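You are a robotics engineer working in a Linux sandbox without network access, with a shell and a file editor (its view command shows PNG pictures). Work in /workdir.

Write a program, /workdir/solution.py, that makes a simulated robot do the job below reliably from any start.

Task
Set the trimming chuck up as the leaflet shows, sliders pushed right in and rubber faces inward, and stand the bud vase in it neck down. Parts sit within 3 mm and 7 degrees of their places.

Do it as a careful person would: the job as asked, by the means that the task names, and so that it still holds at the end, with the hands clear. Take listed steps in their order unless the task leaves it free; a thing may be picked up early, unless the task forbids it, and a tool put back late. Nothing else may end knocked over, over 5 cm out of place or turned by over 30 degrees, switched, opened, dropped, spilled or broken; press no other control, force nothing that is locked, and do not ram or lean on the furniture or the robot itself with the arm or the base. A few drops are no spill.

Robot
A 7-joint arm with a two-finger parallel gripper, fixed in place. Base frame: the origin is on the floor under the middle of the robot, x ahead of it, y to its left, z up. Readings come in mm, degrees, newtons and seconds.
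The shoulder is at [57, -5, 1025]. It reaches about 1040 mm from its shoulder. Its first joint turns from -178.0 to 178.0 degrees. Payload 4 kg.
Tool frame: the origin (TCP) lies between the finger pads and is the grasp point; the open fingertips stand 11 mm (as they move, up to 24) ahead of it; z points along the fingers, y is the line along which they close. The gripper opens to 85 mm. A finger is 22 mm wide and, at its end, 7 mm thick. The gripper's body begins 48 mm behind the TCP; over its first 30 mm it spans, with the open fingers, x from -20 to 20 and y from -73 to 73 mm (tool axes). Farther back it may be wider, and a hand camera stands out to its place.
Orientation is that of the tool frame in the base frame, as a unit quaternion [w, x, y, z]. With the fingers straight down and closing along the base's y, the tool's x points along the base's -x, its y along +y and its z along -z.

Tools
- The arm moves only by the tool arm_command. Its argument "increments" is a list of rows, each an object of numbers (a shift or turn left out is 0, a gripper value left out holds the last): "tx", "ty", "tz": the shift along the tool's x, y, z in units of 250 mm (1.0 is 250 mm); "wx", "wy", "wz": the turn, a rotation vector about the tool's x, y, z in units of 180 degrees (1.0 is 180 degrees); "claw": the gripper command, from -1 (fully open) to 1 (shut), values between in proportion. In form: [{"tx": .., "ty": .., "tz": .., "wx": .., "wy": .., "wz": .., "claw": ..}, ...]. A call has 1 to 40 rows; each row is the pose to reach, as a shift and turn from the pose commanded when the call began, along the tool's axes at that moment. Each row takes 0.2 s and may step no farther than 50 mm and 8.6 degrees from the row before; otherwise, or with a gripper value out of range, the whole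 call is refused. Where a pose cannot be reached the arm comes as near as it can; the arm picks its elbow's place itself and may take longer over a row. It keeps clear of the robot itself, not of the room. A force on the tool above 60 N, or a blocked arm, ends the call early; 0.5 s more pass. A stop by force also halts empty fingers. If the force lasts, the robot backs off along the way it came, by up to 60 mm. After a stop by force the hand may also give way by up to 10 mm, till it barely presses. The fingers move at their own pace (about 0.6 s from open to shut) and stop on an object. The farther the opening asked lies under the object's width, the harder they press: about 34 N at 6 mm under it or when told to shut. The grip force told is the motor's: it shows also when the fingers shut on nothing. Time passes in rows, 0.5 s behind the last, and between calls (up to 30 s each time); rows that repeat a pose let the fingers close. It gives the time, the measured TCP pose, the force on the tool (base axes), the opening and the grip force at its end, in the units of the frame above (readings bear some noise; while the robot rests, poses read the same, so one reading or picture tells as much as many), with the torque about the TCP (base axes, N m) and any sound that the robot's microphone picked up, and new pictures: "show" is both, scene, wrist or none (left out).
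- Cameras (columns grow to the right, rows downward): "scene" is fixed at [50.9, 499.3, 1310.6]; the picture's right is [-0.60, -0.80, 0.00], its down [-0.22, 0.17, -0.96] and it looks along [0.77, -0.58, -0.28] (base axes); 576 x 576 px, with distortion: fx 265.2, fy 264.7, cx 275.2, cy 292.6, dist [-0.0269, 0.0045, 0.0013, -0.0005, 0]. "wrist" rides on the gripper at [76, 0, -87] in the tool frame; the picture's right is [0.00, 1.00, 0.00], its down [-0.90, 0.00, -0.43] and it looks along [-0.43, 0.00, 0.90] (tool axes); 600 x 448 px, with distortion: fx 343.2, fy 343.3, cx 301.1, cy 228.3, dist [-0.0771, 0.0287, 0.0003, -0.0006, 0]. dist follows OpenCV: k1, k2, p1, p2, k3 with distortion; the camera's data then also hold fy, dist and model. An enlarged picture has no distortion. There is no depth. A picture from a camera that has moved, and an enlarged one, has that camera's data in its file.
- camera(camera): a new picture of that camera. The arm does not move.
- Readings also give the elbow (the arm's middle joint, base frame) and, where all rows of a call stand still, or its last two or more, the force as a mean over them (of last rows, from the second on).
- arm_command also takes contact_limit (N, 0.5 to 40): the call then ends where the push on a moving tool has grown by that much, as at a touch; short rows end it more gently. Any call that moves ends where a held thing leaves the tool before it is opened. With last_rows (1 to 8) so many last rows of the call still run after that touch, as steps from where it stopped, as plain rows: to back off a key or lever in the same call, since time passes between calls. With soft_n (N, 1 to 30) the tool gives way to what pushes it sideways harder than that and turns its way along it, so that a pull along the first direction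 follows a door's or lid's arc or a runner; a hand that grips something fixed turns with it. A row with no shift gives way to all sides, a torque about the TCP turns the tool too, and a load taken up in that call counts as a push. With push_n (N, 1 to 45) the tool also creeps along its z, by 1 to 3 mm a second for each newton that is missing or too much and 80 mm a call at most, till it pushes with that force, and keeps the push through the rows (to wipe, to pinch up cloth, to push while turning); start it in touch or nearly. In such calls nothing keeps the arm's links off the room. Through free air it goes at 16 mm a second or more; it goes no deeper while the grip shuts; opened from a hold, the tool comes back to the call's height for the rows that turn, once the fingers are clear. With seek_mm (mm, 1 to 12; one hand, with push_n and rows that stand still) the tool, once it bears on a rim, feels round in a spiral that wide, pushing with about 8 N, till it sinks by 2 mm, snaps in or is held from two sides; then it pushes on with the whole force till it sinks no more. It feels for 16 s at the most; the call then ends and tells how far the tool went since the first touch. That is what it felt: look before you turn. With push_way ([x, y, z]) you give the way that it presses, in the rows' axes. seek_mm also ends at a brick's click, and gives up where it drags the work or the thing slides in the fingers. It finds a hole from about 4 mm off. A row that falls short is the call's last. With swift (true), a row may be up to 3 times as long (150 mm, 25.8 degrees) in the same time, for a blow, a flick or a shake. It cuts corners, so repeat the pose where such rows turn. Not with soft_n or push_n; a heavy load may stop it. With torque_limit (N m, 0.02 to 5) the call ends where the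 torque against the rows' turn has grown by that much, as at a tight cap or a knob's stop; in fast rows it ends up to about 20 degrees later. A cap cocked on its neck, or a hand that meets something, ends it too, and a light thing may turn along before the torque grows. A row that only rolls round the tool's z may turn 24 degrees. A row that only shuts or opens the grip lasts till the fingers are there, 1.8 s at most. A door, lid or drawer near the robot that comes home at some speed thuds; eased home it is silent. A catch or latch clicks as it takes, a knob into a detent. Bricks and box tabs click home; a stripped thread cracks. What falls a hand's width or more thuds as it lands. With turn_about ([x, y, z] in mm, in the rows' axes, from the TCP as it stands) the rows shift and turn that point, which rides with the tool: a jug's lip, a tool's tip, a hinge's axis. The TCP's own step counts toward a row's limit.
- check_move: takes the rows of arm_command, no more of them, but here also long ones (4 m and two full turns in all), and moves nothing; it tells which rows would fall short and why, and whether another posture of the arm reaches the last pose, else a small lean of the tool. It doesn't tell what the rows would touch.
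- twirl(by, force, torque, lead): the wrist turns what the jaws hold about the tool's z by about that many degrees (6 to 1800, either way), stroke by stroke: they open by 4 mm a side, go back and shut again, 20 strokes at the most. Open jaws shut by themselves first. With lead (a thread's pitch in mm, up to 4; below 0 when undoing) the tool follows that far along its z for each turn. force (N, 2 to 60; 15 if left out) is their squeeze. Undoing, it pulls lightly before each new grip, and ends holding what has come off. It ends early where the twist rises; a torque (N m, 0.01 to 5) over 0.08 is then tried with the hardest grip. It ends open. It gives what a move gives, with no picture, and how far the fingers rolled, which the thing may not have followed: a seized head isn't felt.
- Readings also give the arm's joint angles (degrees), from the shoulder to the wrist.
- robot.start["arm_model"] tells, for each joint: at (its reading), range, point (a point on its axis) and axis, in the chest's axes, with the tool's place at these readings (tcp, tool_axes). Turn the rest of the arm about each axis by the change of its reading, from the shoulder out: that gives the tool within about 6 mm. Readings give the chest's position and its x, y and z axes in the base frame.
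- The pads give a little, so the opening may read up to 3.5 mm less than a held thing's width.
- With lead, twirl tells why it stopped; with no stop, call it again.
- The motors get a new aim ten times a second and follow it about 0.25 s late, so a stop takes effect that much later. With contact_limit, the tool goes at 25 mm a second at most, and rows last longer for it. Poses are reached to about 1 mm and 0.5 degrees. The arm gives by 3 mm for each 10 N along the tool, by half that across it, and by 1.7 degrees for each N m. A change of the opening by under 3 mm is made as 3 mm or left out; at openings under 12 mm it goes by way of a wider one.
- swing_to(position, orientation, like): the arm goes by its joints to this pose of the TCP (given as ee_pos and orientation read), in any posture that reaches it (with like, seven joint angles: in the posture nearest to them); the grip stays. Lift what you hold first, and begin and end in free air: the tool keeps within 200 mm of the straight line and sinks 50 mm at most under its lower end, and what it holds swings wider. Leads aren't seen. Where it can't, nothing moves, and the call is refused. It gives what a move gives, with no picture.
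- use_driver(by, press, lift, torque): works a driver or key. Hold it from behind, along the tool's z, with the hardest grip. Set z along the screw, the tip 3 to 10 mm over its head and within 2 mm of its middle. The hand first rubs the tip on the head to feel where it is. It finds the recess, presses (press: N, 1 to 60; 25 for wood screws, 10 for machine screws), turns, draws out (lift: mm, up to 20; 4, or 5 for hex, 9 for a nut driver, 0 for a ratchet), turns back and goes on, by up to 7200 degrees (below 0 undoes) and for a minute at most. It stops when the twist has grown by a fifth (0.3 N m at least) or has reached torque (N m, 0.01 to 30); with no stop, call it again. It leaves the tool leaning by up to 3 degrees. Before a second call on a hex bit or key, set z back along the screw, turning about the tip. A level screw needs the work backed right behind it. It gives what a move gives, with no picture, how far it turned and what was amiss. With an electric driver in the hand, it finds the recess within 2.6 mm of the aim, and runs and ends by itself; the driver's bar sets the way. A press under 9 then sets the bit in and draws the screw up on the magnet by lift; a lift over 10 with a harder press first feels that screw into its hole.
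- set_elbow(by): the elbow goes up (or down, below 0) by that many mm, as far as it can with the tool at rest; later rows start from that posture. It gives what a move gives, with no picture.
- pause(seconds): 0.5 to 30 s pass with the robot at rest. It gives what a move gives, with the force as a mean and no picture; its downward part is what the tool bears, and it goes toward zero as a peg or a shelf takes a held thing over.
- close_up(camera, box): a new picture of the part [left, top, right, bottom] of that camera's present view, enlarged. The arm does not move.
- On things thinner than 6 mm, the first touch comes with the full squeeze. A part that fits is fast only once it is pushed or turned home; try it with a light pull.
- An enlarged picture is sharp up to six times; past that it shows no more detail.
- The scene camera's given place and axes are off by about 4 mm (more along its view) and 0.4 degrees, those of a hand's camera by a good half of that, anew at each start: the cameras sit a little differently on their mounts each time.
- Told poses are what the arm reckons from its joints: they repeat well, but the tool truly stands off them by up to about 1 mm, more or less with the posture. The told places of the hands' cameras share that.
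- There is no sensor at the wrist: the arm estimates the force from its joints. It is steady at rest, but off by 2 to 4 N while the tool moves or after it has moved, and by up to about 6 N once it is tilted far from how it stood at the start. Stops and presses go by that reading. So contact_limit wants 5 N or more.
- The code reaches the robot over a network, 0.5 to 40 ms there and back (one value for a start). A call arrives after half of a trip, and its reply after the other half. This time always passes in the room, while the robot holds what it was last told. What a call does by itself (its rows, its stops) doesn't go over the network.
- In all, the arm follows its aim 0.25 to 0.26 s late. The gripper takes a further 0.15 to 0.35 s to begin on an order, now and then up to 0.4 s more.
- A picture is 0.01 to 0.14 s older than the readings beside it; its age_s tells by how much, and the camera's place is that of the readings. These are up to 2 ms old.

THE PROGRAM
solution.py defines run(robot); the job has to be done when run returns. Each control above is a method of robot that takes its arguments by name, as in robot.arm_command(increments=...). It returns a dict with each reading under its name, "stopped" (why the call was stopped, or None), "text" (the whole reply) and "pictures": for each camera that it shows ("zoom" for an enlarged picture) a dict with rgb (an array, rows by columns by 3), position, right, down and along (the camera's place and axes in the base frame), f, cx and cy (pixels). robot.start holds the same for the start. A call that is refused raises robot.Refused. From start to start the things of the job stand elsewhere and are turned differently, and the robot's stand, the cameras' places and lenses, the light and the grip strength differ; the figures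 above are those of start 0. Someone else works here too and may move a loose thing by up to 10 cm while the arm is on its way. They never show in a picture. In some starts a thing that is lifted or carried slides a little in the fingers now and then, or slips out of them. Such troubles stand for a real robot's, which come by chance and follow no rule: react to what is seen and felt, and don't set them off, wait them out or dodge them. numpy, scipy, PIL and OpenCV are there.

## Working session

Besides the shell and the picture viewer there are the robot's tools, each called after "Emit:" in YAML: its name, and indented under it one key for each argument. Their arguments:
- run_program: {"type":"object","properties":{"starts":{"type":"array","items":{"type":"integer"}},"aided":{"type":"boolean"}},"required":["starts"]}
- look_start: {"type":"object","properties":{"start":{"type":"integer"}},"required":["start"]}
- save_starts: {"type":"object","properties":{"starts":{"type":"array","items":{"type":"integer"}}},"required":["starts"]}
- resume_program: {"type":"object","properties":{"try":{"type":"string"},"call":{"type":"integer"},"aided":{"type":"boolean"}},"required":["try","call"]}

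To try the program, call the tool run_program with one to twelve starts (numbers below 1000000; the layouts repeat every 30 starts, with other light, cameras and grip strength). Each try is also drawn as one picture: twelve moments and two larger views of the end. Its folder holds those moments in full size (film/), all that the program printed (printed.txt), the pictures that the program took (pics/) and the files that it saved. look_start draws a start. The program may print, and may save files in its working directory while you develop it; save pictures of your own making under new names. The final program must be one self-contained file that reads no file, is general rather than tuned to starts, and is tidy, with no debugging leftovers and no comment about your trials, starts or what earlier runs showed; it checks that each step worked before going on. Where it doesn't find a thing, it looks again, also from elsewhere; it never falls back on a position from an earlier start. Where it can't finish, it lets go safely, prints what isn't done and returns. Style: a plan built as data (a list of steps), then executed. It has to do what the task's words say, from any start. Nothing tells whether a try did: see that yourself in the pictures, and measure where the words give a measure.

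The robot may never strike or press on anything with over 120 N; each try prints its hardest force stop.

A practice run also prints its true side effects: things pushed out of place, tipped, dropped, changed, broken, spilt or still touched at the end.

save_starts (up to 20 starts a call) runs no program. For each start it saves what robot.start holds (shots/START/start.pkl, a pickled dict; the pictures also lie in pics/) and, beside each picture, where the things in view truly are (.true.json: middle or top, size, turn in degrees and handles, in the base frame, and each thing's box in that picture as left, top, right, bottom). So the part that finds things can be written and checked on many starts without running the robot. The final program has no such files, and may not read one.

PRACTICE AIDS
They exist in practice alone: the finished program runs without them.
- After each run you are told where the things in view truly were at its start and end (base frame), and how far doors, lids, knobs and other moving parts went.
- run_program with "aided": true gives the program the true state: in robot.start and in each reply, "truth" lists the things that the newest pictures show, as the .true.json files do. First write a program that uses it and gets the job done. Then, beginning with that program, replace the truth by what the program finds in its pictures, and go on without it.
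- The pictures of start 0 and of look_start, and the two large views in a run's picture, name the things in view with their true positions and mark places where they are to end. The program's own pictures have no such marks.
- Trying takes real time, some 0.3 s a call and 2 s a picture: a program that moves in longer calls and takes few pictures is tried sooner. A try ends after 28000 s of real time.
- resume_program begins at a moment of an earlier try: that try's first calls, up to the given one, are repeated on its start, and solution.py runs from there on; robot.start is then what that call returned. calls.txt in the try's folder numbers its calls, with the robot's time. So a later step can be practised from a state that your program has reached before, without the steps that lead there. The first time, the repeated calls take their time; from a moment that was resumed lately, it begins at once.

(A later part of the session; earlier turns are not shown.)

```bash
cd /workdir/dev/src; cat 3_vision.py 4_finders.py
```

```text
# --------------------------------------------------------------------------------------- vision

TABLE_COLOUR = np.array([135, 175, 135], np.float32)


def picture_pose(picture):
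    axes = np.column_stack([picture['right'], picture['down'], picture['along']])
    return frame(Rotation.from_matrix(axes).as_matrix(), picture['position'])


def hidden(eye, points, solids):
    """Which points lie behind one of the convex solids, as seen from eye."""
    result = np.zeros(len(points), bool)
    for planes in solids:
        start, rate = planes[:, :3] @ eye + planes[:, 3] + 0.25, (points - eye) @ planes[:, :3].T
        crossing = -start / np.where(rate == 0, 1e-12, rate)
        enters, leaves = np.where(rate < 0, crossing, 0).max(1), np.where(rate >= 0, crossing, 1).min(1)
        result |= np.maximum(enters, 0) < np.minimum(leaves, 1)
    return result


def fill(image, pixels, value):
    """Paints the convex hull of some points."""
    cv2.fillConvexPoly(image, cv2.convexHull(np.clip(pixels * 16, -1e5, 1e5).round().astype(np.int32)), value, shift=4)


def disc(radius):
    return cv2.getStructuringElement(cv2.MORPH_ELLIPSE, (2 * round(radius) + 1,) * 2)


class Camera:
    """What is known of the wrist camera: its told mount, the error of that, and its colour cast."""

    def __init__(self, mount):
        self.mount, self.offset, self.gain = mount, np.eye(4), np.ones(3, np.float32)

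    def balance(self, views):
        """Takes the green table top as the measure of colour and brightness."""
        pixels = np.vstack([view.rgb[::4, ::4].reshape(-1, 3) for view in views])
        hue, saturation, value = cv2.cvtColor(pixels[None], cv2.COLOR_RGB2HSV)[0].T
        green = pixels[(hue > 70) & (hue < 170) & (saturation > 0.1) & (value > 60)]
        if len(green) < 500:
            raise Trouble('the table is not in sight')
        self.gain = TABLE_COLOUR / np.median(green, axis=0)


class View:
    """One wrist picture, freed of distortion, with the hand's pose and opening at that time."""

    def __init__(self, picture, tool, gap, camera):
        self.focal = np.array([picture['f'], picture.get('fy', picture['f'])], float)
        self.centre = np.array([picture['cx'], picture['cy']], float)
        rgb = np.ascontiguousarray(picture['rgb'])
        if 'dist' in picture:
            lens = np.vstack([np.c_[np.diag(self.focal), self.centre], (0, 0, 1)])
            rgb = cv2.undistort(rgb, lens, np.array(picture['dist'], float))
        self.rgb = cv2.GaussianBlur(rgb.astype(np.float32), (0, 0), 0.7)
        self.size = np.array(rgb.shape[1::-1])
        self.told, self.tool, self.gap, self.camera = picture_pose(picture), tool, gap, camera

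    @property
    def pose(self):
        return self.told @ self.camera.offset

    def project(self, points):
        """The pixels of points, and how many mm a pixel spans there."""
        pose = self.pose
        seen = (points - pose[:3, 3]) @ pose[:3, :3]
        depth = np.maximum(seen[:, 2], 1.0)
        return seen[:, :2] / depth[:, None] * self.focal + self.centre, depth / self.focal[0]

    def onto(self, plane):
        """The homography from a plane, given by two axes and its origin, to the picture."""
        return np.vstack([np.c_[np.diag(self.focal), self.centre], (0, 0, 1)]) @ (inv(self.pose) @ plane)[:3]

    def compare(self, earlier, height):
        """Steel has no colour of its own: marks what differs from an earlier view from here, if there is one."""
        other = next((view for view in earlier if np.less(apart(view.pose, self.pose), (25, 3)).all()), None)
        if other is not None:
            plane = shift(z=height)[:, (0, 1, 3)]
            before = cv2.warpPerspective(other.rgb, self.onto(plane) @ inv(other.onto(plane)), tuple(self.size),
                                         borderMode=cv2.BORDER_REPLICATE)
            before *= np.median(((self.rgb + 1) / (before + 1))[self.open], axis=0)
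            beyond = np.maximum(cv2.erode(before, disc(1)) - self.rgb, self.rgb - cv2.dilate(before, disc(1)))
            changed = ((beyond - 0.08 * before) * self.camera.gain).max(2) > 5
            self.masks['steel'] = changed & ~(self.masks['blue'] | self.masks['orange'] | self.masks['wood'])

    @cached_property
    def masks(self):
        rgb = cv2.GaussianBlur(self.rgb, (0, 0), 0.7) * self.camera.gain
        hue, saturation, value = cv2.split(cv2.cvtColor(rgb, cv2.COLOR_RGB2HSV))
        red, green, blue = cv2.split(rgb)
        table = (green - np.maximum(red, blue) > 0.115 * green) & (saturation < 0.6) & (value > 40)
        return {'green': table,
                'blue': (hue > 195) & (hue < 245) & (saturation > np.where(value > 150, 0.24, 0.45)) & (value > 35),
                'orange': (hue > 8) & (hue < 39) & (saturation > 0.42) & (value > 60),
                'wood': (hue > 39) & (hue < 68) & (saturation > 0.25) & (saturation < 0.66) & (value > 70),
                'pale': (hue > 52) & (hue < 115) & (saturation > 0.06) & (saturation < 0.36) & (value > 60) & ~table,
                'dark': value < 62}

    @cached_property
    def hand(self):
        return [half_spaces(corners) for corners in finger_boxes(self.gap) + palm_boxes(self.gap)[:1]]

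    @cached_property
    def open(self):
        """The pixels that the hand leaves free."""
        free = np.ones(self.rgb.shape[:2], np.uint8)
        for corners in finger_boxes(self.gap) + palm_boxes(self.gap)[:1]:
            fill(free, self.project(apply(self.tool, corners))[0], 0)
        return cv2.erode(free, disc(3)) > 0

    def cover(self, things):
        """The pixels that these things take up."""
        image = np.zeros(self.rgb.shape[:2], np.uint8)
        for thing in things:
            for corners, _ in thing.shape.pieces:
                fill(image, self.project(apply(thing.pose, corners))[0], 1)
        return image

    def visible(self, shape, pose, others):
        """The edge points of a shape that this picture can show, and the edges' directions there."""
        eye = self.pose[:3, 3]
        points, tangents = shape.outline(apply(inv(pose), eye))
        pixels, _ = self.project(apply(pose, points))
        keep = np.flatnonzero(((pixels > 4) & (pixels < self.size - 5)).all(1))
        for place, solids in [(pose, shape.solids), (self.tool, self.hand)] + [(o.pose, o.shape.solids) for o in others]:
            into = inv(place)
            keep = keep[~hidden(apply(into, eye), apply(into @ pose, points[keep]), solids)]
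        return points[keep], tangents[keep]

    def edges_near(self, points, tangents, reach):
        """For each point the best edge within reach mm: its pixel, its normal and its strength."""
        pixels, scale = self.project(points)
        along = self.project(points + 0.5 * tangents)[0] - pixels
        along /= np.maximum(norm(along, axis=1, keepdims=True), 1e-9)
        normal = along[:, ::-1] * (1, -1)
        span = int(np.clip(round(reach / np.median(scale)), 2, 30))
        steps = np.arange(-span - 1, span + 1.01, 0.5)
        profile = 0
        for side in range(-2, 3):
            line = ((pixels + side * along)[:, None] + normal[:, None] * steps[:, None]).astype(np.float32)
            profile = profile + cv2.remap(self.rgb, line, None, cv2.INTER_CUBIC, borderMode=cv2.BORDER_REPLICATE) / 5
        slope, steps = norm(profile[:, 2:] - profile[:, :-2], axis=2), steps[1:-1]
        peak = (slope[:, 1:-1] >= slope[:, :-2]) & (slope[:, 1:-1] > slope[:, 2:])
        merit = peak * np.minimum(slope[:, 1:-1], 30) * np.exp(-0.5 * (steps[1:-1] / span) ** 2)
        best = merit.argmax(1) + 1
        before, top, after = (slope[np.arange(len(best)), best + k] for k in (-1, 0, 1))
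        offset = steps[best] + np.clip(0.25 * (before - after) / np.minimum(before - 2 * top + after, -1e-6), -0.5, 0.5)
        return pixels + normal * offset[:, None], normal, top * (merit.max(1) > 0)


def support(views, shape, pose, others=()):
    """The share of a shape's visible outline along which the pictures do show an edge."""
    hits, count = 0, 0
    for view in views:
        points, tangents = view.visible(shape, pose, others)
        if len(points):
            points = apply(pose, points)
            found, _, strength = view.edges_near(points, tangents @ pose[:3, :3].T, 0.8)
            pixels, scale = view.project(points)
            hits += (np.clip((strength - 2) / 5, 0, 1) * (norm(found - pixels, axis=1) < np.maximum(1, 0.6 / scale))).sum()
            count += len(points)
    return hits / max(count, 15)


def align(views, shape, placed, spread, reaches, others=()):
    """Finds the numbers x for which the shape at placed(x, view's index) best meets the edges seen.

    spread tells how far from zero each number is likely to be; reaches are the search widths, in mm.
    """
    spread = np.asarray(spread, float)
    x = np.zeros(len(spread))
    for reach in reaches:
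        matches = []
        for k, view in enumerate(views):
            pose = placed(x, k)
            points, tangents = view.visible(shape, pose, others)
            if len(points):
                found, normal, strength = view.edges_near(apply(pose, points), tangents @ pose[:3, :3].T, reach)
                scale, sure = view.project(apply(pose, points))[1], strength > 4
                weight = scale / np.maximum(0.5, scale)
                matches.append((k, points[sure], found[sure], (normal * weight[:, None])[sure], weight[sure], scale[sure]))
        if not matches:
            break

        def misses(x):
            return np.concatenate([((views[k].project(apply(placed(x, k), points))[0] - found) * normal).sum(1)
                                   for k, points, found, normal, _, _ in matches])

        tolerance = np.concatenate([weight * np.maximum(0.5, reach / 4 / scale) for *_, weight, scale in matches])
        for _ in range(2):
            miss = misses(x)
            slopes = np.column_stack([(misses(x + nudge) - miss) / 1e-3 for nudge in 1e-3 * np.eye(len(x))])
            step = np.zeros(len(x))
            for _ in range(4):
                trust = 1 / (1 + ((miss + slopes @ step) / tolerance) ** 2)
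                step = -np.linalg.solve(slopes.T @ (slopes * trust[:, None]) + np.diag(spread ** -2.0),
                                        slopes.T @ (trust * miss) + x / spread ** 2)
            x = x + step
    return x


ON_TOP = (20, 20, 0.01, 0.01, 0.01, 20)        # the spread of a thing that stands on a known level
ANYHOW = (20,) * 6


def refine(views, thing, reaches, others=(), spread=ON_TOP, pivot=None):
    """The thing as fitted to the edges seen; it may shift along and turn about the pivot's axes."""
    pivot = shift(*thing.middle) if pivot is None else pivot
    rest = inv(pivot) @ thing.pose
    x = align(views, thing.shape, lambda x, _: pivot @ twist(x) @ rest, spread, reaches, others)
    return Thing(thing.shape, pivot @ twist(x) @ rest)


def overlap(views, thing, ignored=None):
    """How well the thing's silhouette agrees with the patches of its colours, from 0 to 1."""
    shared, joint = 0, 0
    pieces = [(apply(thing.pose, corners), colour) for corners, colour in thing.shape.pieces]
    for k, view in enumerate(views):
        eye = view.pose[:3, 3]
        drawn = [(*view.project(corners), colour) for corners, colour in
                 sorted(pieces, key=lambda piece: -norm(piece[0].mean(0) - eye))]
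        pixels, band = np.vstack([pixels for pixels, _, _ in drawn]), max(2.0, 5 / drawn[0][1][0])
        low = np.clip(pixels.min(0) - band, 0, view.size).astype(int)
        high = np.clip(pixels.max(0) + band + 1, 0, view.size).astype(int)
        if (high - low).min() < 4:
            continue
        window = np.s_[low[1]:high[1], low[0]:high[0]]
        labels = np.zeros((high - low)[::-1], np.uint8)
        for pixels, _, colour in drawn:
            fill(labels, pixels - low, 1 if colour == thing.shape.colour else 2)
        free = view.open[window] if ignored is None else view.open[window] & ~ignored[k][window]
        own = view.masks[thing.shape.colour][window]
        near = cv2.dilate(labels, np.ones((2 * int(band) + 1,) * 2, np.uint8)) > 0
        shared += np.count_nonzero(free & np.where(labels == 1, own, (labels == 2) & view.masks['dark'][window]))
        joint += np.count_nonzero(free & ((labels > 0) | (own & near)))
    return shared / max(joint, 200)


# -------------------------------------------------------------------------------------- finding

CELL, GRID_CORNER, GRID_SIZE = 2.5, np.array([50.0, -600.0]), (440, 580)      # a raster seen from above
CELL_PLACES = GRID_CORNER + CELL * np.stack(np.meshgrid(*map(np.arange, GRID_SIZE)), -1)
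LEAFLET_SLOPE = 2.0


def cells(points):
    return (np.asarray(points)[..., :2] - GRID_CORNER) / CELL


def peak_place(merit):
    return CELL_PLACES[np.unravel_index(merit.argmax(), merit.shape)]


def from_above(views, masks, height, slope=(0, 0)):
    """For each cell of a plane: the share of the views in which it is masked, and their count."""
    total, seen = np.zeros(GRID_SIZE[::-1], np.float32), np.zeros(GRID_SIZE[::-1], np.float32)
    plane = np.array([(CELL, 0, GRID_CORNER[0]), (0, CELL, GRID_CORNER[1]), (*slope, height), (0, 0, 1)])
    for view, mask in zip(views, masks):
        for layer, image in ((total, mask & view.open), (seen, view.open)):
            layer += cv2.warpPerspective(image.astype(np.float32), view.onto(plane), GRID_SIZE,
                                         flags=cv2.INTER_LINEAR | cv2.WARP_INVERSE_MAP)
    return total / np.maximum(seen, 0.5), seen


def colour_from_above(views, colour, height):
    return from_above(views, [view.masks[colour] for view in views], height)[0]


def ring_mean(image, inner, outer):
    span = np.arange(-int(outer / CELL), int(outer / CELL) + 1) * CELL
    radius = np.hypot(*np.meshgrid(span, span))
    kernel = ((radius >= inner) & (radius <= outer)).astype(np.float32)
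    return cv2.filter2D(image, -1, kernel / kernel.sum(), borderType=cv2.BORDER_CONSTANT)


def find_plate(views, levels):
    """The plate, a disc with a dark hub, on a table at about one of the levels; None if it isn't seen."""
    best = (0, None)
    for level in levels:
        green, dark = (colour_from_above(views, colour, level + HUB_TOP) for colour in ('green', 'dark'))
        likeness = (np.minimum(ring_mean(green, 120, 136), 0.7) * 2 - 2 * ring_mean(green * (1 - dark), 45, 110)
                    + ring_mean(dark, 0, 38) - ring_mean(dark, 48, 110))
        if likeness.max() > best[0]:
            best = likeness.max(), shift(*peak_place(likeness), level)
    if best[0] < 1:
        return None
    spread = (20, 20, 20 if len(levels) > 1 else 0.01, 0.01, 0.01, 20)
    fits = [refine(views, Thing(PLATE, best[1] @ turn(z=yaw)), (9, 5, 3), spread=spread) for yaw in range(0, 120, 15)]
    plate = refine(views, max(fits, key=lambda fit: support(views, PLATE, fit.pose)), (3, 2), spread=spread)
    return plate if support(views, PLATE, plate.pose) > 0.3 else None


def calibrate(views, plate):
    """Corrects the camera's mount from views of the plate from several sides; returns the plate."""
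    def placed(x, k):
        eye = views[k].pose
        return (eye @ inv(twist(x[4:10])) @ shift(*x[10 + 3 * k:13 + 3 * k]) @ inv(eye)
                @ plate.pose @ shift(*x[:3]) @ turn(z=x[3]))

    x = align(views, PLATE, placed, [20] * 4 + [1.5] * 3 + [0.2] * 3 + [0.3] * 3 * len(views), (6, 4, 2, 1.5, 1))
    views[0].camera.offset = views[0].camera.offset @ twist(x[4:10])
    return Thing(PLATE, plate.pose @ shift(*x[:3]) @ turn(z=x[3]))


def table_top(views, plate):
    """The cells in which bare table is seen, and those of the whole top with what stands on it."""
    share, seen = from_above(views, [view.masks['green'] for view in views], plate.pose[2, 3])
    bare = cv2.morphologyEx((share * seen > 0.6).astype(np.uint8), cv2.MORPH_OPEN, disc(4))
    top = bare.copy()
    fill(top, cells(apply(plate.pose, PLATE.corners)), 1)
    labels, _ = ndimage.label(top)
    top = (labels == labels[tuple(cells(plate.middle).astype(int)[::-1])]).astype(np.uint8)
    top = ndimage.binary_fill_holes(cv2.morphologyEx(top, cv2.MORPH_CLOSE, disc(40 / CELL)))
    return (bare > 0) & top, top


def climb(views, thing, ignored, rest=None):
    """Shifts and turns a thing till its silhouette agrees best; one that lies in a rest keeps to it."""
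    best = overlap(views, thing, ignored), thing
    axes, pivot = (range(6), shift(*thing.shape.middle)) if rest is None else ((0, 1, 5), inv(rest))
    for size, axis, sign in product((4, 4, 2, 1), axes, (1, -1)):
        move = pivot @ twist(sign * size * np.diag((1, 1, 1, 2.5, 2.5, 2.5))[axis]) @ inv(pivot)
        for _ in range(4):
            moved = Thing(thing.shape, best[1].pose @ move)
            score = overlap(views, moved, ignored)
            if score <= best[0]:
                break
            best = score, moved
    return best


def facing(views, point):
    """The views that have the point in free sight."""
    chosen = []
    for view in views:
        pixel = view.project(point[None])[0][0].round().astype(int)
        if (pixel > 5).all() and (pixel < view.size - 5).all() and view.open[pixel[1], pixel[0]]:
            chosen.append(view)
    return chosen


def screens(views, others):
    """For each view, the pixels taken up by things that may hide or mimic the one sought."""
    return [view.cover([other for other in others if other.shape not in (PLATE, BLOCK)]) > 0 for view in views]


def likeness(views, thing, others, ignored=None):
    """How well the pictures bear out that the thing is there, from 0 to 1; a rod is told by its edges alone."""
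    edges = support(views, thing.shape, thing.pose, others)
    return edges if thing.shape is ROD else (edges + 2 * overlap(views, thing, ignored or screens(views, others))) / 3


def best_fit(views, guesses, others, ignored, spread):
    """Of scored guesses, the one that fits best once refined, with its new score."""
    best = 0, None
    for score, thing in guesses:
        if score > max(score for score, _ in guesses) - 0.12:
            thing = refine(views, thing, (3, 1.5), others, spread)
            best = max(best, (likeness(views, thing, others, ignored), thing), key=lambda pair: pair[0])
    return best


def at_rest(views, shape, spot, rest, others):
    """The best pose of a shape that lies flat in this rest, at about the spot; with its score."""
    ignored = screens(views, others)
    things = [Thing(shape, shift(*spot) @ yaw @ rest) for yaw in yaws(1 if shape is VASE and rest is shape.rests[0] else 24)]
    scores = np.array([overlap(views, thing, ignored) for thing in things])
    peaks = np.flatnonzero((scores >= np.roll(scores, 1)) & (scores >= np.roll(scores, -1)) & (scores > 0.1))
    guesses = [climb(views, things[k], ignored, rest) for k in sorted(peaks, key=lambda k: -scores[k])[:4]]
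    return best_fit(views, guesses, others, ignored, (20, 20, 5, 0.01, 0.01, 20) if shape is VASE else ON_TOP)


def anyhow(views, shape, spot, others):
    """The best pose of a shape that leans or lies in any way with its middle at about the spot; with its score."""
    ignored, into = screens(views, others), shift(*-shape.middle)
    things = [Thing(shape, frame(turned, spot) @ into) for turned in Rotation.random(250, random_state=0).as_matrix()]
    things.sort(key=lambda thing: -overlap(views, thing, ignored))
    guesses = [climb(views, thing, ignored) for thing in things[:5]]
    centred = max(guesses, key=lambda pair: pair[0])[1].pose @ inv(into)
    turns = Rotation.create_group('O').as_matrix() if shape in (SLIDER, JAW) else [np.eye(3), turn(x=180)[:3, :3]]
    guesses = [climb(views, Thing(shape, centred @ frame(turned) @ into), ignored) for turned in turns]
    return best_fit(views, guesses, others, ignored, ANYHOW)


def spots(views, shape, heights, region, others, count):
    """The places over the region where the shape's colour gathers, the likeliest first."""
    masks = [view.masks[shape.colour] & ~screen for view, screen in zip(views, screens(views, others))]
    blur = max(0.3 * np.ptp(shape.corners, axis=0).min(), 6) / CELL
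    shares = (from_above(views, masks, height)[0] for height in heights)
    merits = np.array([cv2.GaussianBlur(share, (0, 0), blur) - ring_mean(share, shape.radius + 5, shape.radius + 20)
                       for share in shares])
    merit = merits.max(0)
    peaks = np.argwhere((merit == ndimage.maximum_filter(merit, int(30 / CELL))) & (merit > 0.2) & region)
    return [np.r_[CELL_PLACES[row, column], heights[merits[:, row, column].argmax()]]
            for row, column in sorted(peaks, key=lambda peak: -merit[tuple(peak)])[:count]]


def distinct(scored, count, least):
    """The best of some scored things, each place once."""
    found = []
    for score, thing in sorted(scored, key=lambda pair: -pair[0]):
        if score > least and all(norm(thing.middle - other.middle) > 0.8 * thing.shape.radius for other in found):
            found.append(thing)
    return found[:count]


def find_standing(views, shape, count, level, region, others):
    """Up to count things of a shape that stand upright on the table."""
    scored = [at_rest(facing(views, spot), shape, np.r_[spot[:2], level], shape.rests[0], others)
              for spot in spots(views, shape, [level + 0.7 * shape.corners[:, 2].max()], region, others, count + 3)]
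    return distinct(scored, count, 0.68)


def guess_fallen(views, shape, count, plate, region, others):
    """For each of some likely spots, the best first: how a fallen thing may lie there, and how freely."""
    views, level, found = [view for view in views if shape.colour in view.masks], plate.pose[2, 3], []
    low, high = (spots(views, shape, level + np.arange(*band, 8), region, others, count) for band in ((6, 54), (54, 130)))
    for spot in low + high:
        near = sorted(facing(views, spot), key=lambda view: view.project(spot[None])[1][0])[:6]
        out = norm(spot[:2] - plate.middle[:2])
        under = HUB_TOP if out < 40 else PLATE_TOP if out < PLATE_RADIUS else 0
        scored = [(*at_rest(near, shape, np.r_[spot[:2], level + under], rest, others), ON_TOP) for rest in shape.rests]
        scored.append((*anyhow(near, shape, spot, others), ANYHOW))
        trace('fallen', shape.name, spot, *[x for pair in scored for x in pair[:2] if x])
        best = max(score for score, _, _ in scored)
        found.append((best, [(thing, spread) for score, thing, spread in scored if score > max(0.3, best - 0.3)]))
    return [guesses for _, guesses in sorted(found, key=lambda pair: -pair[0]) if guesses]


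def face_up(rod):
    """The roll that turns a side of a lying rod upward; its sides mirror the table, so pictures hardly tell."""
    return turn(z=heading(rod.pose[2, :2]))


def closest_fit(views, guesses, others):
    """Of guesses at one thing, the one that fits close views best; to lie flat is likelier than to lean."""
    scored = []
    for guess, spread in guesses:
        starts = [np.eye(4)]
        if guess.shape is ROD:
            starts = ([turn(z=roll) for roll in (0, 30, 60)] if abs(guess.pose[2, 2]) > 0.95 else
                      [shift(z=along) @ face_up(guess) for along in (-16, -8, 0, 8, 16)])
        for start in starts:
            fit = refine(views, Thing(guess.shape, guess.pose @ start), (5, 3, 1.5, 1), others, spread)
            if fit.shape is ROD and abs(fit.pose[2, 2]) < 0.95:
                fit = Thing(ROD, fit.pose @ face_up(fit))
            score = (likeness(views, fit, others) + likeness(views, fit, [])) / 2
            scored.append((score - 0.05 * (spread is ANYHOW), fit))
    return max(scored, key=lambda pair: pair[0])


def leaflet_heights(views, level, top):
    """How high the leaflets rise: they stand at the edge of the free table and lean away from it."""
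    heights = np.zeros(top.shape, np.float32)
    pale = ((colour_from_above(views, 'pale', level) > 0.5) & ~top).astype(np.uint8)
    pale = cv2.morphologyEx(cv2.morphologyEx(pale, cv2.MORPH_OPEN, disc(2)), cv2.MORPH_CLOSE, disc(8))
    columns, rows = np.meshgrid(*map(np.arange, GRID_SIZE))
    beside = cv2.dilate(top.astype(np.uint8), disc(6))
    for outline in cv2.findContours(pale, cv2.RETR_EXTERNAL, cv2.CHAIN_APPROX_SIMPLE)[0]:
        hull = cv2.convexHull(outline)
        if cv2.contourArea(hull) * CELL ** 2 < 5000:
            continue
        corners = cv2.approxPolyDP(hull, 2.0, True)[:, 0].astype(float)
        feet = []
        for a, b in zip(corners, np.roll(corners, -1, 0)):
            inward = (b - a)[::-1] * (1, -1) / norm(b - a)
            inward *= np.sign(inward @ (corners.mean(0) - a))
            away = (a + b) / 2 - cells(SHOULDER)
            touch = beside[tuple(np.linspace(a, b, 20).astype(int).T[::-1])].mean()
            feet.append((norm(b - a) * touch * max(0.0, inward @ away / norm(away)) ** 2, a, inward))
        merit, a, inward = max(feet, key=lambda foot: foot[0])
        if merit > 10:
            area = np.zeros(top.shape, np.uint8)
            fill(area, corners, 1)
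            behind, along = (((columns - a[0]) * x + (rows - a[1]) * y) * CELL for x, y in (inward, inward[::-1] * (1, -1)))
            sheet = from_above(views, [view.masks['pale'] for view in views], level + LEAFLET_SLOPE * behind[0, 0],
                               LEAFLET_SLOPE * CELL * inward)[0] > 0.5
            span = along[(cv2.morphologyEx(area * sheet, cv2.MORPH_OPEN, disc(1)) > 0) & (behind < 60)]
            if len(span):
                inside = (along > span.min() - 4) & (along < span.max() + 4) & (behind > -4) & (behind < 200)
                heights = np.maximum(heights, inside * np.clip(12 + LEAFLET_SLOPE * behind, 0, 280))
    return heights.astype(np.float32)


def other_heights(views, close, level, top, known):
    """How high the things that are not part of the job may be: as far as no view sees past them."""
    clear = [view.masks['green'] | (cv2.dilate(view.cover(known), disc(3)) > 0) for view in views]
    clear += [view.masks['green'] for view in close]
    standing = np.zeros(top.shape, np.uint8)
    fill(standing, np.argwhere(top)[:, ::-1].astype(float), 1)
    heights = np.zeros(top.shape, np.float32)
    for height in range(5, 170, 10):
        share, seen = from_above([*views, *close], clear, level + height)
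        standing &= (share * seen < 0.6) & (seen > 0.5)
        standing = cv2.morphologyEx(standing, cv2.MORPH_OPEN, disc(1 if height > 5 else 2))
        heights[standing > 0] = height + 10
    return heights
```

```bash
cd /workdir/dev/src; cat 5_reach.py 6_planner.py 7_arm.py
```

```text
# ---------------------------------------------------------------------------------------- reach

SHOULDER = np.array([60.0, 0.0, 1025.0])
UPPER_ARM, FOREARM, HAND_LENGTH, STRETCH = 420.8, 314.3, 309.5, 718.0
DOWN = turn(x=180)


def wrist_of(pose):
    """The wrist's place, seen from the shoulder."""
    return pose[:3, 3] - HAND_LENGTH * pose[:3, 2] - SHOULDER


def lean_and_yaw(pose):
    """Splits a hand pose into a lean off the vertical and a yaw that is within the last joint's range."""
    fingers = pose[:3, 2]
    axis = np.array([fingers[1], -fingers[0], 0.0])
    lean = axis / max(norm(axis), 1e-9) * np.degrees(np.arctan2(norm(axis), -fingers[2]))
    bearing = heading(wrist_of(pose))
    return lean, bearing + wrap(heading((spin(-lean) @ pose)[:3, 0]) - bearing)


def strain(pose):
    """How awkward a hand pose is for the arm with its elbow up; infinite where it cannot be taken."""
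    wrist, fingers = wrist_of(pose), pose[:3, 2]
    span, level = norm(wrist), norm(wrist[:2])
    if span > STRETCH or level < 230 or fingers[2] > 0.05:
        return np.inf
    outward = np.r_[wrist[:2] / level, 0]
    slope = np.arctan2(wrist[2], level) - np.arccos((span ** 2 + FOREARM ** 2 - UPPER_ARM ** 2) / (2 * span * FOREARM))
    forearm = np.cos(slope) * outward + (0, 0, np.sin(slope))
    under = np.sin(slope) * outward - (0, 0, np.cos(slope))
    bend = np.degrees(np.arccos(np.clip(forearm @ fingers, -1, 1)))
    roll = abs(lean_and_yaw(pose)[1] - heading(wrist))
    if not 14 < bend < 110 or fingers @ under < 0.05 or roll > 176:
        return np.inf
    return max(0, span - 700) / 25 + max(0, 28 - bend) / 12 + max(0, roll - 90) / 70


def within_reach(pose):
    """The pose, drawn level towards the shoulder as far as the arm's length demands."""
    wrist = wrist_of(pose)
    level = np.sqrt(max((STRETCH + 3) ** 2 - wrist[2] ** 2, 1.0))
    return shift(*wrist[:2] * min(0.0, level / norm(wrist[:2]) - 1)) @ pose


def between(a, b, step=40.0, angle_step=7.5):
    """The rows that lead from pose a straight to pose b."""
    (lean_a, yaw_a), (lean_b, yaw_b) = lean_and_yaw(a), lean_and_yaw(b)
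    way, lean, yaw = b[:3, 3] - a[:3, 3], lean_b - lean_a, yaw_b - yaw_a
    count = int(np.ceil(max(1, norm(way) / step, (norm(lean) + abs(yaw)) / angle_step)))
    return [shift(*a[:3, 3] + u * way) @ spin(lean_a + u * lean) @ turn(z=yaw_a + u * yaw) @ DOWN
            for u in np.arange(1, count + 1) / count]


def looking_at(point, distance, yaw, lean):
    """A hand pose whose camera sees the point ahead of the fingers; yaw and lean count from the arm's plane."""
    camera, sight = np.array([76.0, 0, -87]), np.array([-0.24, 0, 0.97])
    rotation = turn(z=heading(point - SHOULDER)) @ turn(y=-lean) @ turn(z=yaw) @ DOWN
    return shift(*point - apply(rotation, camera + distance * sight)) @ rotation


# ------------------------------------------------------------------------------------- planning

PICK_HOVER, PLACE_HOVER, VASE_HOVER = 55.0, 34.0, 100.0
OPENING = 15.0                                  # how much wider than a part the fingers open
DRAG = 65.0                                     # how far a hemmed-in part is drawn
FINGER_ROOM = 2.4                               # how far the fingers keep above what lies under them


def skin(boxes, spacing):
    """Points all over the faces of some boxes."""
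    points = []
    for corners in boxes:
        low, high = corners.min(0), corners.max(0)
        grid = np.array(list(product(*(np.linspace(a, b, int((b - a) / spacing) + 2) for a, b in zip(low, high)))))
        points.append(grid[(np.isclose(grid, low) | np.isclose(grid, high)).any(1)])
    return np.vstack(points)


@lru_cache(maxsize=None)
def hand_skin(*gaps):
    """Points on the fingers, at each of these openings, and on the rest of the hand."""
    return skin([b for gap in gaps for b in finger_boxes(gap)], 9), skin(palm_boxes(max(gaps)), 18)


@dataclass(eq=False)
class Grasp:
    pose: np.ndarray        # of the TCP, in the part's frame
    width: int
    cost: float


def pinches(shape, pose, width):
    """Whether the pads cover enough of a part, with the TCP at this pose in the part's frame."""
    pad = apply(pose, np.mgrid[-10.5:11, 0:1, -37.5:0].reshape(3, -1).T + (0, 0, fingertip(width)))
    return ((pad > shape.corners.min(0)) & (pad < shape.corners.max(0))).all(1).sum() > 50


@lru_cache(maxsize=None)
def grasps_of(shape):
    grasps = []
    for rank, (direction, width, point, bites) in enumerate(shape.holds):
        boxes = finger_boxes(width + 1) + palm_boxes(width)
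        for side, pitch, (shallow, bite) in product((0, 180), range(-180, 180, 15), enumerate(bites)):
            pose = shift(*point) @ turn(z=direction + side) @ DOWN @ turn(y=pitch) @ shift(z=bite - fingertip(width))
            part = apply(inv(pose), np.vstack([shape.points, shape.corners]))
            if pinches(shape, pose, width) and not any(((part > b.min(0)) & (part < b.max(0))).all(1).any() for b in boxes):
                grasps.append(Grasp(pose, width, 1.2 * rank + 0.35 * shallow))
    return grasps


def fingertips_at(point):
    """Poses of the shut fingers, turned and leaning in many ways, with their lowest edge at a point."""
    poses = []
    for yaw, pitch in product(yaws(12), range(-45, 46, 15)):
        poses.append(shift(*point) @ yaw @ DOWN @ turn(y=pitch) @ shift(11 * np.sign(pitch), 0, -fingertip(0)))
    return poses


def shoves():
    """Poses of the shut fingers a little behind a slider, in the slider's frame."""
    poses = []
    for yaw, pitch in product(yaws(4), range(-60, 61, 15)):
        pose = yaw @ DOWN @ turn(y=pitch) @ shift(z=-fingertip(0))
        poses.append(shift(36 + 8 * abs(pose[0, 1]), 0, 19 - apply(pose, hand_skin(0)[0])[:, 2].min()) @ pose)
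    return poses


class Space:
    """The heights of all that stands on the table, widened by a small, a middling and a large margin.

    failed holds hand poses that led to trouble; like ones cost more, so that a new try differs.
    """

    def __init__(self, ground, things, failed):
        heights, self.failed = ground.copy(), failed
        for thing in things:
            for corners, _ in thing.shape.pieces:
                corners, area = apply(thing.pose, corners), np.zeros(ground.shape, np.uint8)
                fill(area, cells(corners), 1)
                heights[area > 0] = np.maximum(heights[area > 0], corners[:, 2].max())
        self.tight, self.fair, self.roomy = (cv2.dilate(heights, disc(cells_wide)) for cells_wide in (1, 3, 6))

    @staticmethod
    def headroom(heights, points):
        column, row = np.clip(cells(points).round().astype(int), 0, np.subtract(GRID_SIZE, 1)).T
        return (points[:, 2] - heights[row, column]).min()

    def site_cost(self, hand, width, hover, room=FINGER_ROOM):
        """How hard it is to come straight down to this hand pose, and to work the fingers there."""
        if hand[2, 2] > 0.05 or abs(hand[2, 1]) > 0.5:
            return np.inf
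        cost = max(strain(hand), strain(shift(z=hover) @ hand))
        if cost == np.inf:
            return cost
        fingers, palm = (apply(hand, points) for points in hand_skin(width, width + OPENING))
        if self.headroom(self.tight, fingers) < room or self.headroom(self.fair, palm) < 2 * room:
            return np.inf
        lean = np.degrees(np.arccos(min(1.0, -hand[2, 2])))
        cost += sum(norm(hand[:3, 3] - pose[:3, 3]) < 20 and norm(hand[:3, :3] - pose[:3, :3]) < 0.25 for pose in self.failed)
        return (cost + lean / 40 + max(0.0, lean - 50) / 8 + 1.0 * (self.headroom(self.roomy, palm) < 15)
                + 0.8 * (self.headroom(self.fair, fingers) < room) + 0.3 * (self.headroom(self.roomy, fingers) < room))

    def sites(self, thing, grasps, hover):
        """For each grasp its cost at this thing, and the best of the thing's like poses to use."""
        poses = [thing.pose @ like for like in thing.shape.likes]
        costs = np.array([[self.site_cost(pose @ g.pose, g.width, hover) for g in grasps] for pose in poses])
        return costs.min(0), [poses[k] for k in costs.argmin(0)]

    def route(self, start, goal, gap, load):
        """Rows from start to goal that rise as far as needed; load holds points of a carried part."""
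        points = np.vstack([*hand_skin(round(gap)), load])
        for level in np.arange(min(start[2, 3], goal[2, 3]), 1200, 12):
            over_start, over_goal = (shift(z=max(0.0, level - pose[2, 3])) @ pose for pose in (start, goal))
            across = [within_reach(pose) for pose in [over_start] + between(over_start, over_goal, 12, 3)]
            if all(self.headroom(self.roomy, apply(pose, points)) > 14 for pose in across):
                rows = []
                for a, b in ((start, over_start), (over_start, over_goal), (over_goal, goal)):
                    if max(apart(a, b)) > 0.5:
                        rows += [within_reach(pose) for pose in between(a, b, 36) + [b]]
                return rows or [goal]
        raise Trouble('there is no clear way for the hand')

    def drag(self, part, top):
        """The best way to draw a part into the open by its top: its cost, the hand's pose and the shift."""
        points = apply(part.pose, np.vstack([part.shape.corners, part.shape.points]))
        crowding = cv2.GaussianBlur(np.clip(self.tight - points[:, 2].min(), 0, 100) + 100 * ~top, (0, 0), 30 / CELL)
        hands = [(self.site_cost(hand, 0, PICK_HOVER), hand) for hand in fingertips_at(part.summit)]
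        hands = sorted((pair for pair in hands if pair[0] < np.inf), key=lambda pair: pair[0])
        options = [(np.inf, None, None)]
        for yaw in yaws(18):
            way, stages = DRAG * yaw[:3, 0], (0.3, 0.55, 0.8, 1)
            end = tuple(cells(part.middle + way).round().astype(int)[::-1])
            if top[end] and all(self.headroom(self.tight, points + u * way) > -3 for u in stages):
                free = (pair for pair in hands if all(self.site_cost(shift(*u * way) @ pair[1], 0, 0) < np.inf for u in stages))
                cost, hand = next(free, (np.inf, None))
                options.append((cost + crowding[end] / 2, hand, way))
        return min(options, key=lambda option: option[0])

    def parking(self, shape, bare, level, near):
        """The middle of a free patch of the table, where a part may be set down."""
        room = cv2.distanceTransform((bare & (self.tight < level + 1)).astype(np.uint8), cv2.DIST_L2, 5) * CELL
        awkward = np.maximum(0, abs(norm(CELL_PLACES - SHOULDER[:2], axis=2) - 510) - 90)
        return shift(*peak_place(np.minimum(room, shape.radius + 55) - 0.5 * awkward - 1000 * (room < shape.radius + 6)
                                 - 0.02 * norm(CELL_PLACES - near[:2], axis=2)), level)


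def rough_grasps(thing):
    """Grasps round a thing's middle that need not be square to its faces."""
    grasps, level_axis = [], thing.pose[:3, abs(thing.pose[2, :3]).argmin()]
    for yaw, pitch, bite in product(yaws(24), range(-45, 46, 15), (8, 2, -1, -4)):
        pose = inv(thing.pose) @ shift(*thing.middle) @ turn(z=heading(level_axis)) @ yaw @ DOWN @ turn(y=pitch)
        width = round(np.ptp(thing.shape.corners @ pose[:3, 1]))
        skew = np.degrees(np.arccos(min(1.0, abs(pose[:3, 1]).max())))
        pose = pose @ shift(z=bite - fingertip(width))
        if width + OPENING <= 85 and pinches(thing.shape, pose, width):
            grasps.append(Grasp(pose, width, skew / 20 + (8 - bite) / 10))
    return grasps


@dataclass(eq=False)
class Move:
    thing: Thing            # what to take, in that one of its like poses that the grasp refers to
    grasp: Grasp
    direct: bool            # whether it can go straight to its goal, or is first set down for a better grip
    park: Thing = None      # how to set it down, if that matters


# ------------------------------------------------------------------------------------------ arm

class Arm:
    """The robot's controls in terms of poses. aim is the commanded pose, pose the measured one."""

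    def __init__(self, robot):
        self.robot = robot
        self.note(robot.start)
        self.aim = self.pose
        self.camera = Camera(inv(self.pose) @ picture_pose(robot.start['pictures']['wrist']))

    def note(self, reply):
        w, x, y, z = reply['orientation']
        self.pose = frame(Rotation.from_quat([x, y, z, w]).as_matrix(), reply['ee_pos'])
        self.gap, self.joints = reply['finger_gap'], reply['joint angles']
        return reply

    def send(self, poses, **options):
        steps = [inv(self.aim) @ pose for pose in poses]
        rows = [dict(zip(('tx', 'ty', 'tz', 'wx', 'wy', 'wz'), np.r_[s[:3, 3] / 250, rotvec(s) / 180].tolist()))
                for s in steps]
        reply = self.note(self.robot.arm_command(increments=rows, **options))
        stop = reply['stopped'] or ('a pose is out of reach' if 'out of reach' in reply['text'] else None)
        if stop and 'as much as was asked' not in stop:
            self.aim = self.pose
            raise Trouble(stop)
        return stop

    def follow(self, poses):
        """Runs through the poses in free air."""
        poses = [row for a, b in zip([self.aim] + poses, poses) for row in between(a, b, 45, 8)]
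        for first in range(0, len(poses), 40):
            part = poses[first:first + 40]
            self.send(part)
            slip, twisted = self.pose[:3, 3] - part[-1][:3, 3], rotvec(inv(part[-1]) @ self.pose)
            self.aim = shift(*slip * (1 if norm(slip) > 2 else 0.25)) @ part[-1] @ spin(twisted * (1 if norm(twisted) > 1.5 else 0.1))

    def go(self, pose):
        self.follow(between(self.aim, pose) + [pose])

    def feel(self, way, force):
        """Shifts the hand till it meets that much force; tells whether it did."""
        start, way = self.aim, np.asarray(way, float)
        count = int(norm(way) / 40) + 1
        touched = self.send([shift(*way * (k + 1) / count) @ start for k in range(count)], contact_limit=force)
        share = np.clip((self.pose[:3, 3] - start[:3, 3]) @ way / (way @ way), 0, 1) if touched else 1
        self.aim = shift(*way * share) @ start
        return bool(touched)

    def wipe(self, way, force):
        """Shifts the hand slowly while it presses down with that force."""
        count = int(norm(way) / 4) + 1
        self.send([shift(*way * (k + 1) / count) @ self.aim for k in range(count)],
                  push_n=force, push_way=(-self.aim[2, :3]).tolist())
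        self.aim = self.pose

    def swing(self, pose, posture):
        x, y, z, w = Rotation.from_matrix(pose[:3, :3]).as_quat().tolist()
        self.note(self.robot.swing_to(position=pose[:3, 3].tolist(), orientation=[w, x, y, z], like=posture))
        self.aim = pose

    def keep_elbow_up(self, in_the_open):
        """The elbow drifts sideways as the hand turns; with the upper arm upright only a swing mends that."""
        _, lift, swivel, *rest = self.joints
        if abs(swivel) > 25 and abs(lift) < 15 and in_the_open:
            self.swing(self.aim, [float(heading(wrist_of(self.aim))), lift, 0, *rest])
        elif abs(swivel) > 25:
            self.note(self.robot.set_elbow(by=200))

    def grip(self, gap):
        self.note(self.robot.arm_command(increments=[{'claw': float(np.clip(1 - gap / 42.5, -1, 1))}]))

    def picture(self):
        return View(self.robot.camera(camera='wrist')['pictures']['wrist'], self.pose, self.gap, self.camera)

    def close_up(self, points):
        """An enlarged picture of the part of the view that holds these points."""
        lens = self.robot.start['pictures']['wrist']
        size = np.array(lens['rgb'].shape[1::-1], float)
        seen = apply(inv(self.pose @ self.camera.mount @ self.camera.offset), points)
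        pixels = seen[:, :2] / np.maximum(seen[:, 2:], 1.0) * lens['f'] + (lens['cx'], lens['cy'])
        low, high = np.clip([pixels.min(0), pixels.max(0)], 0, size)
        half = size / 2 * np.clip(((high - low + 12) / size).max(), 1 / 6, 0.98)
        middle = np.clip((low + high) / 2, half, size - half)
        reply = self.robot.close_up(camera='wrist', box=np.r_[middle - half, middle + half].round().astype(int).tolist())
        return View(reply['pictures']['zoom'], self.pose, self.gap, self.camera)
```

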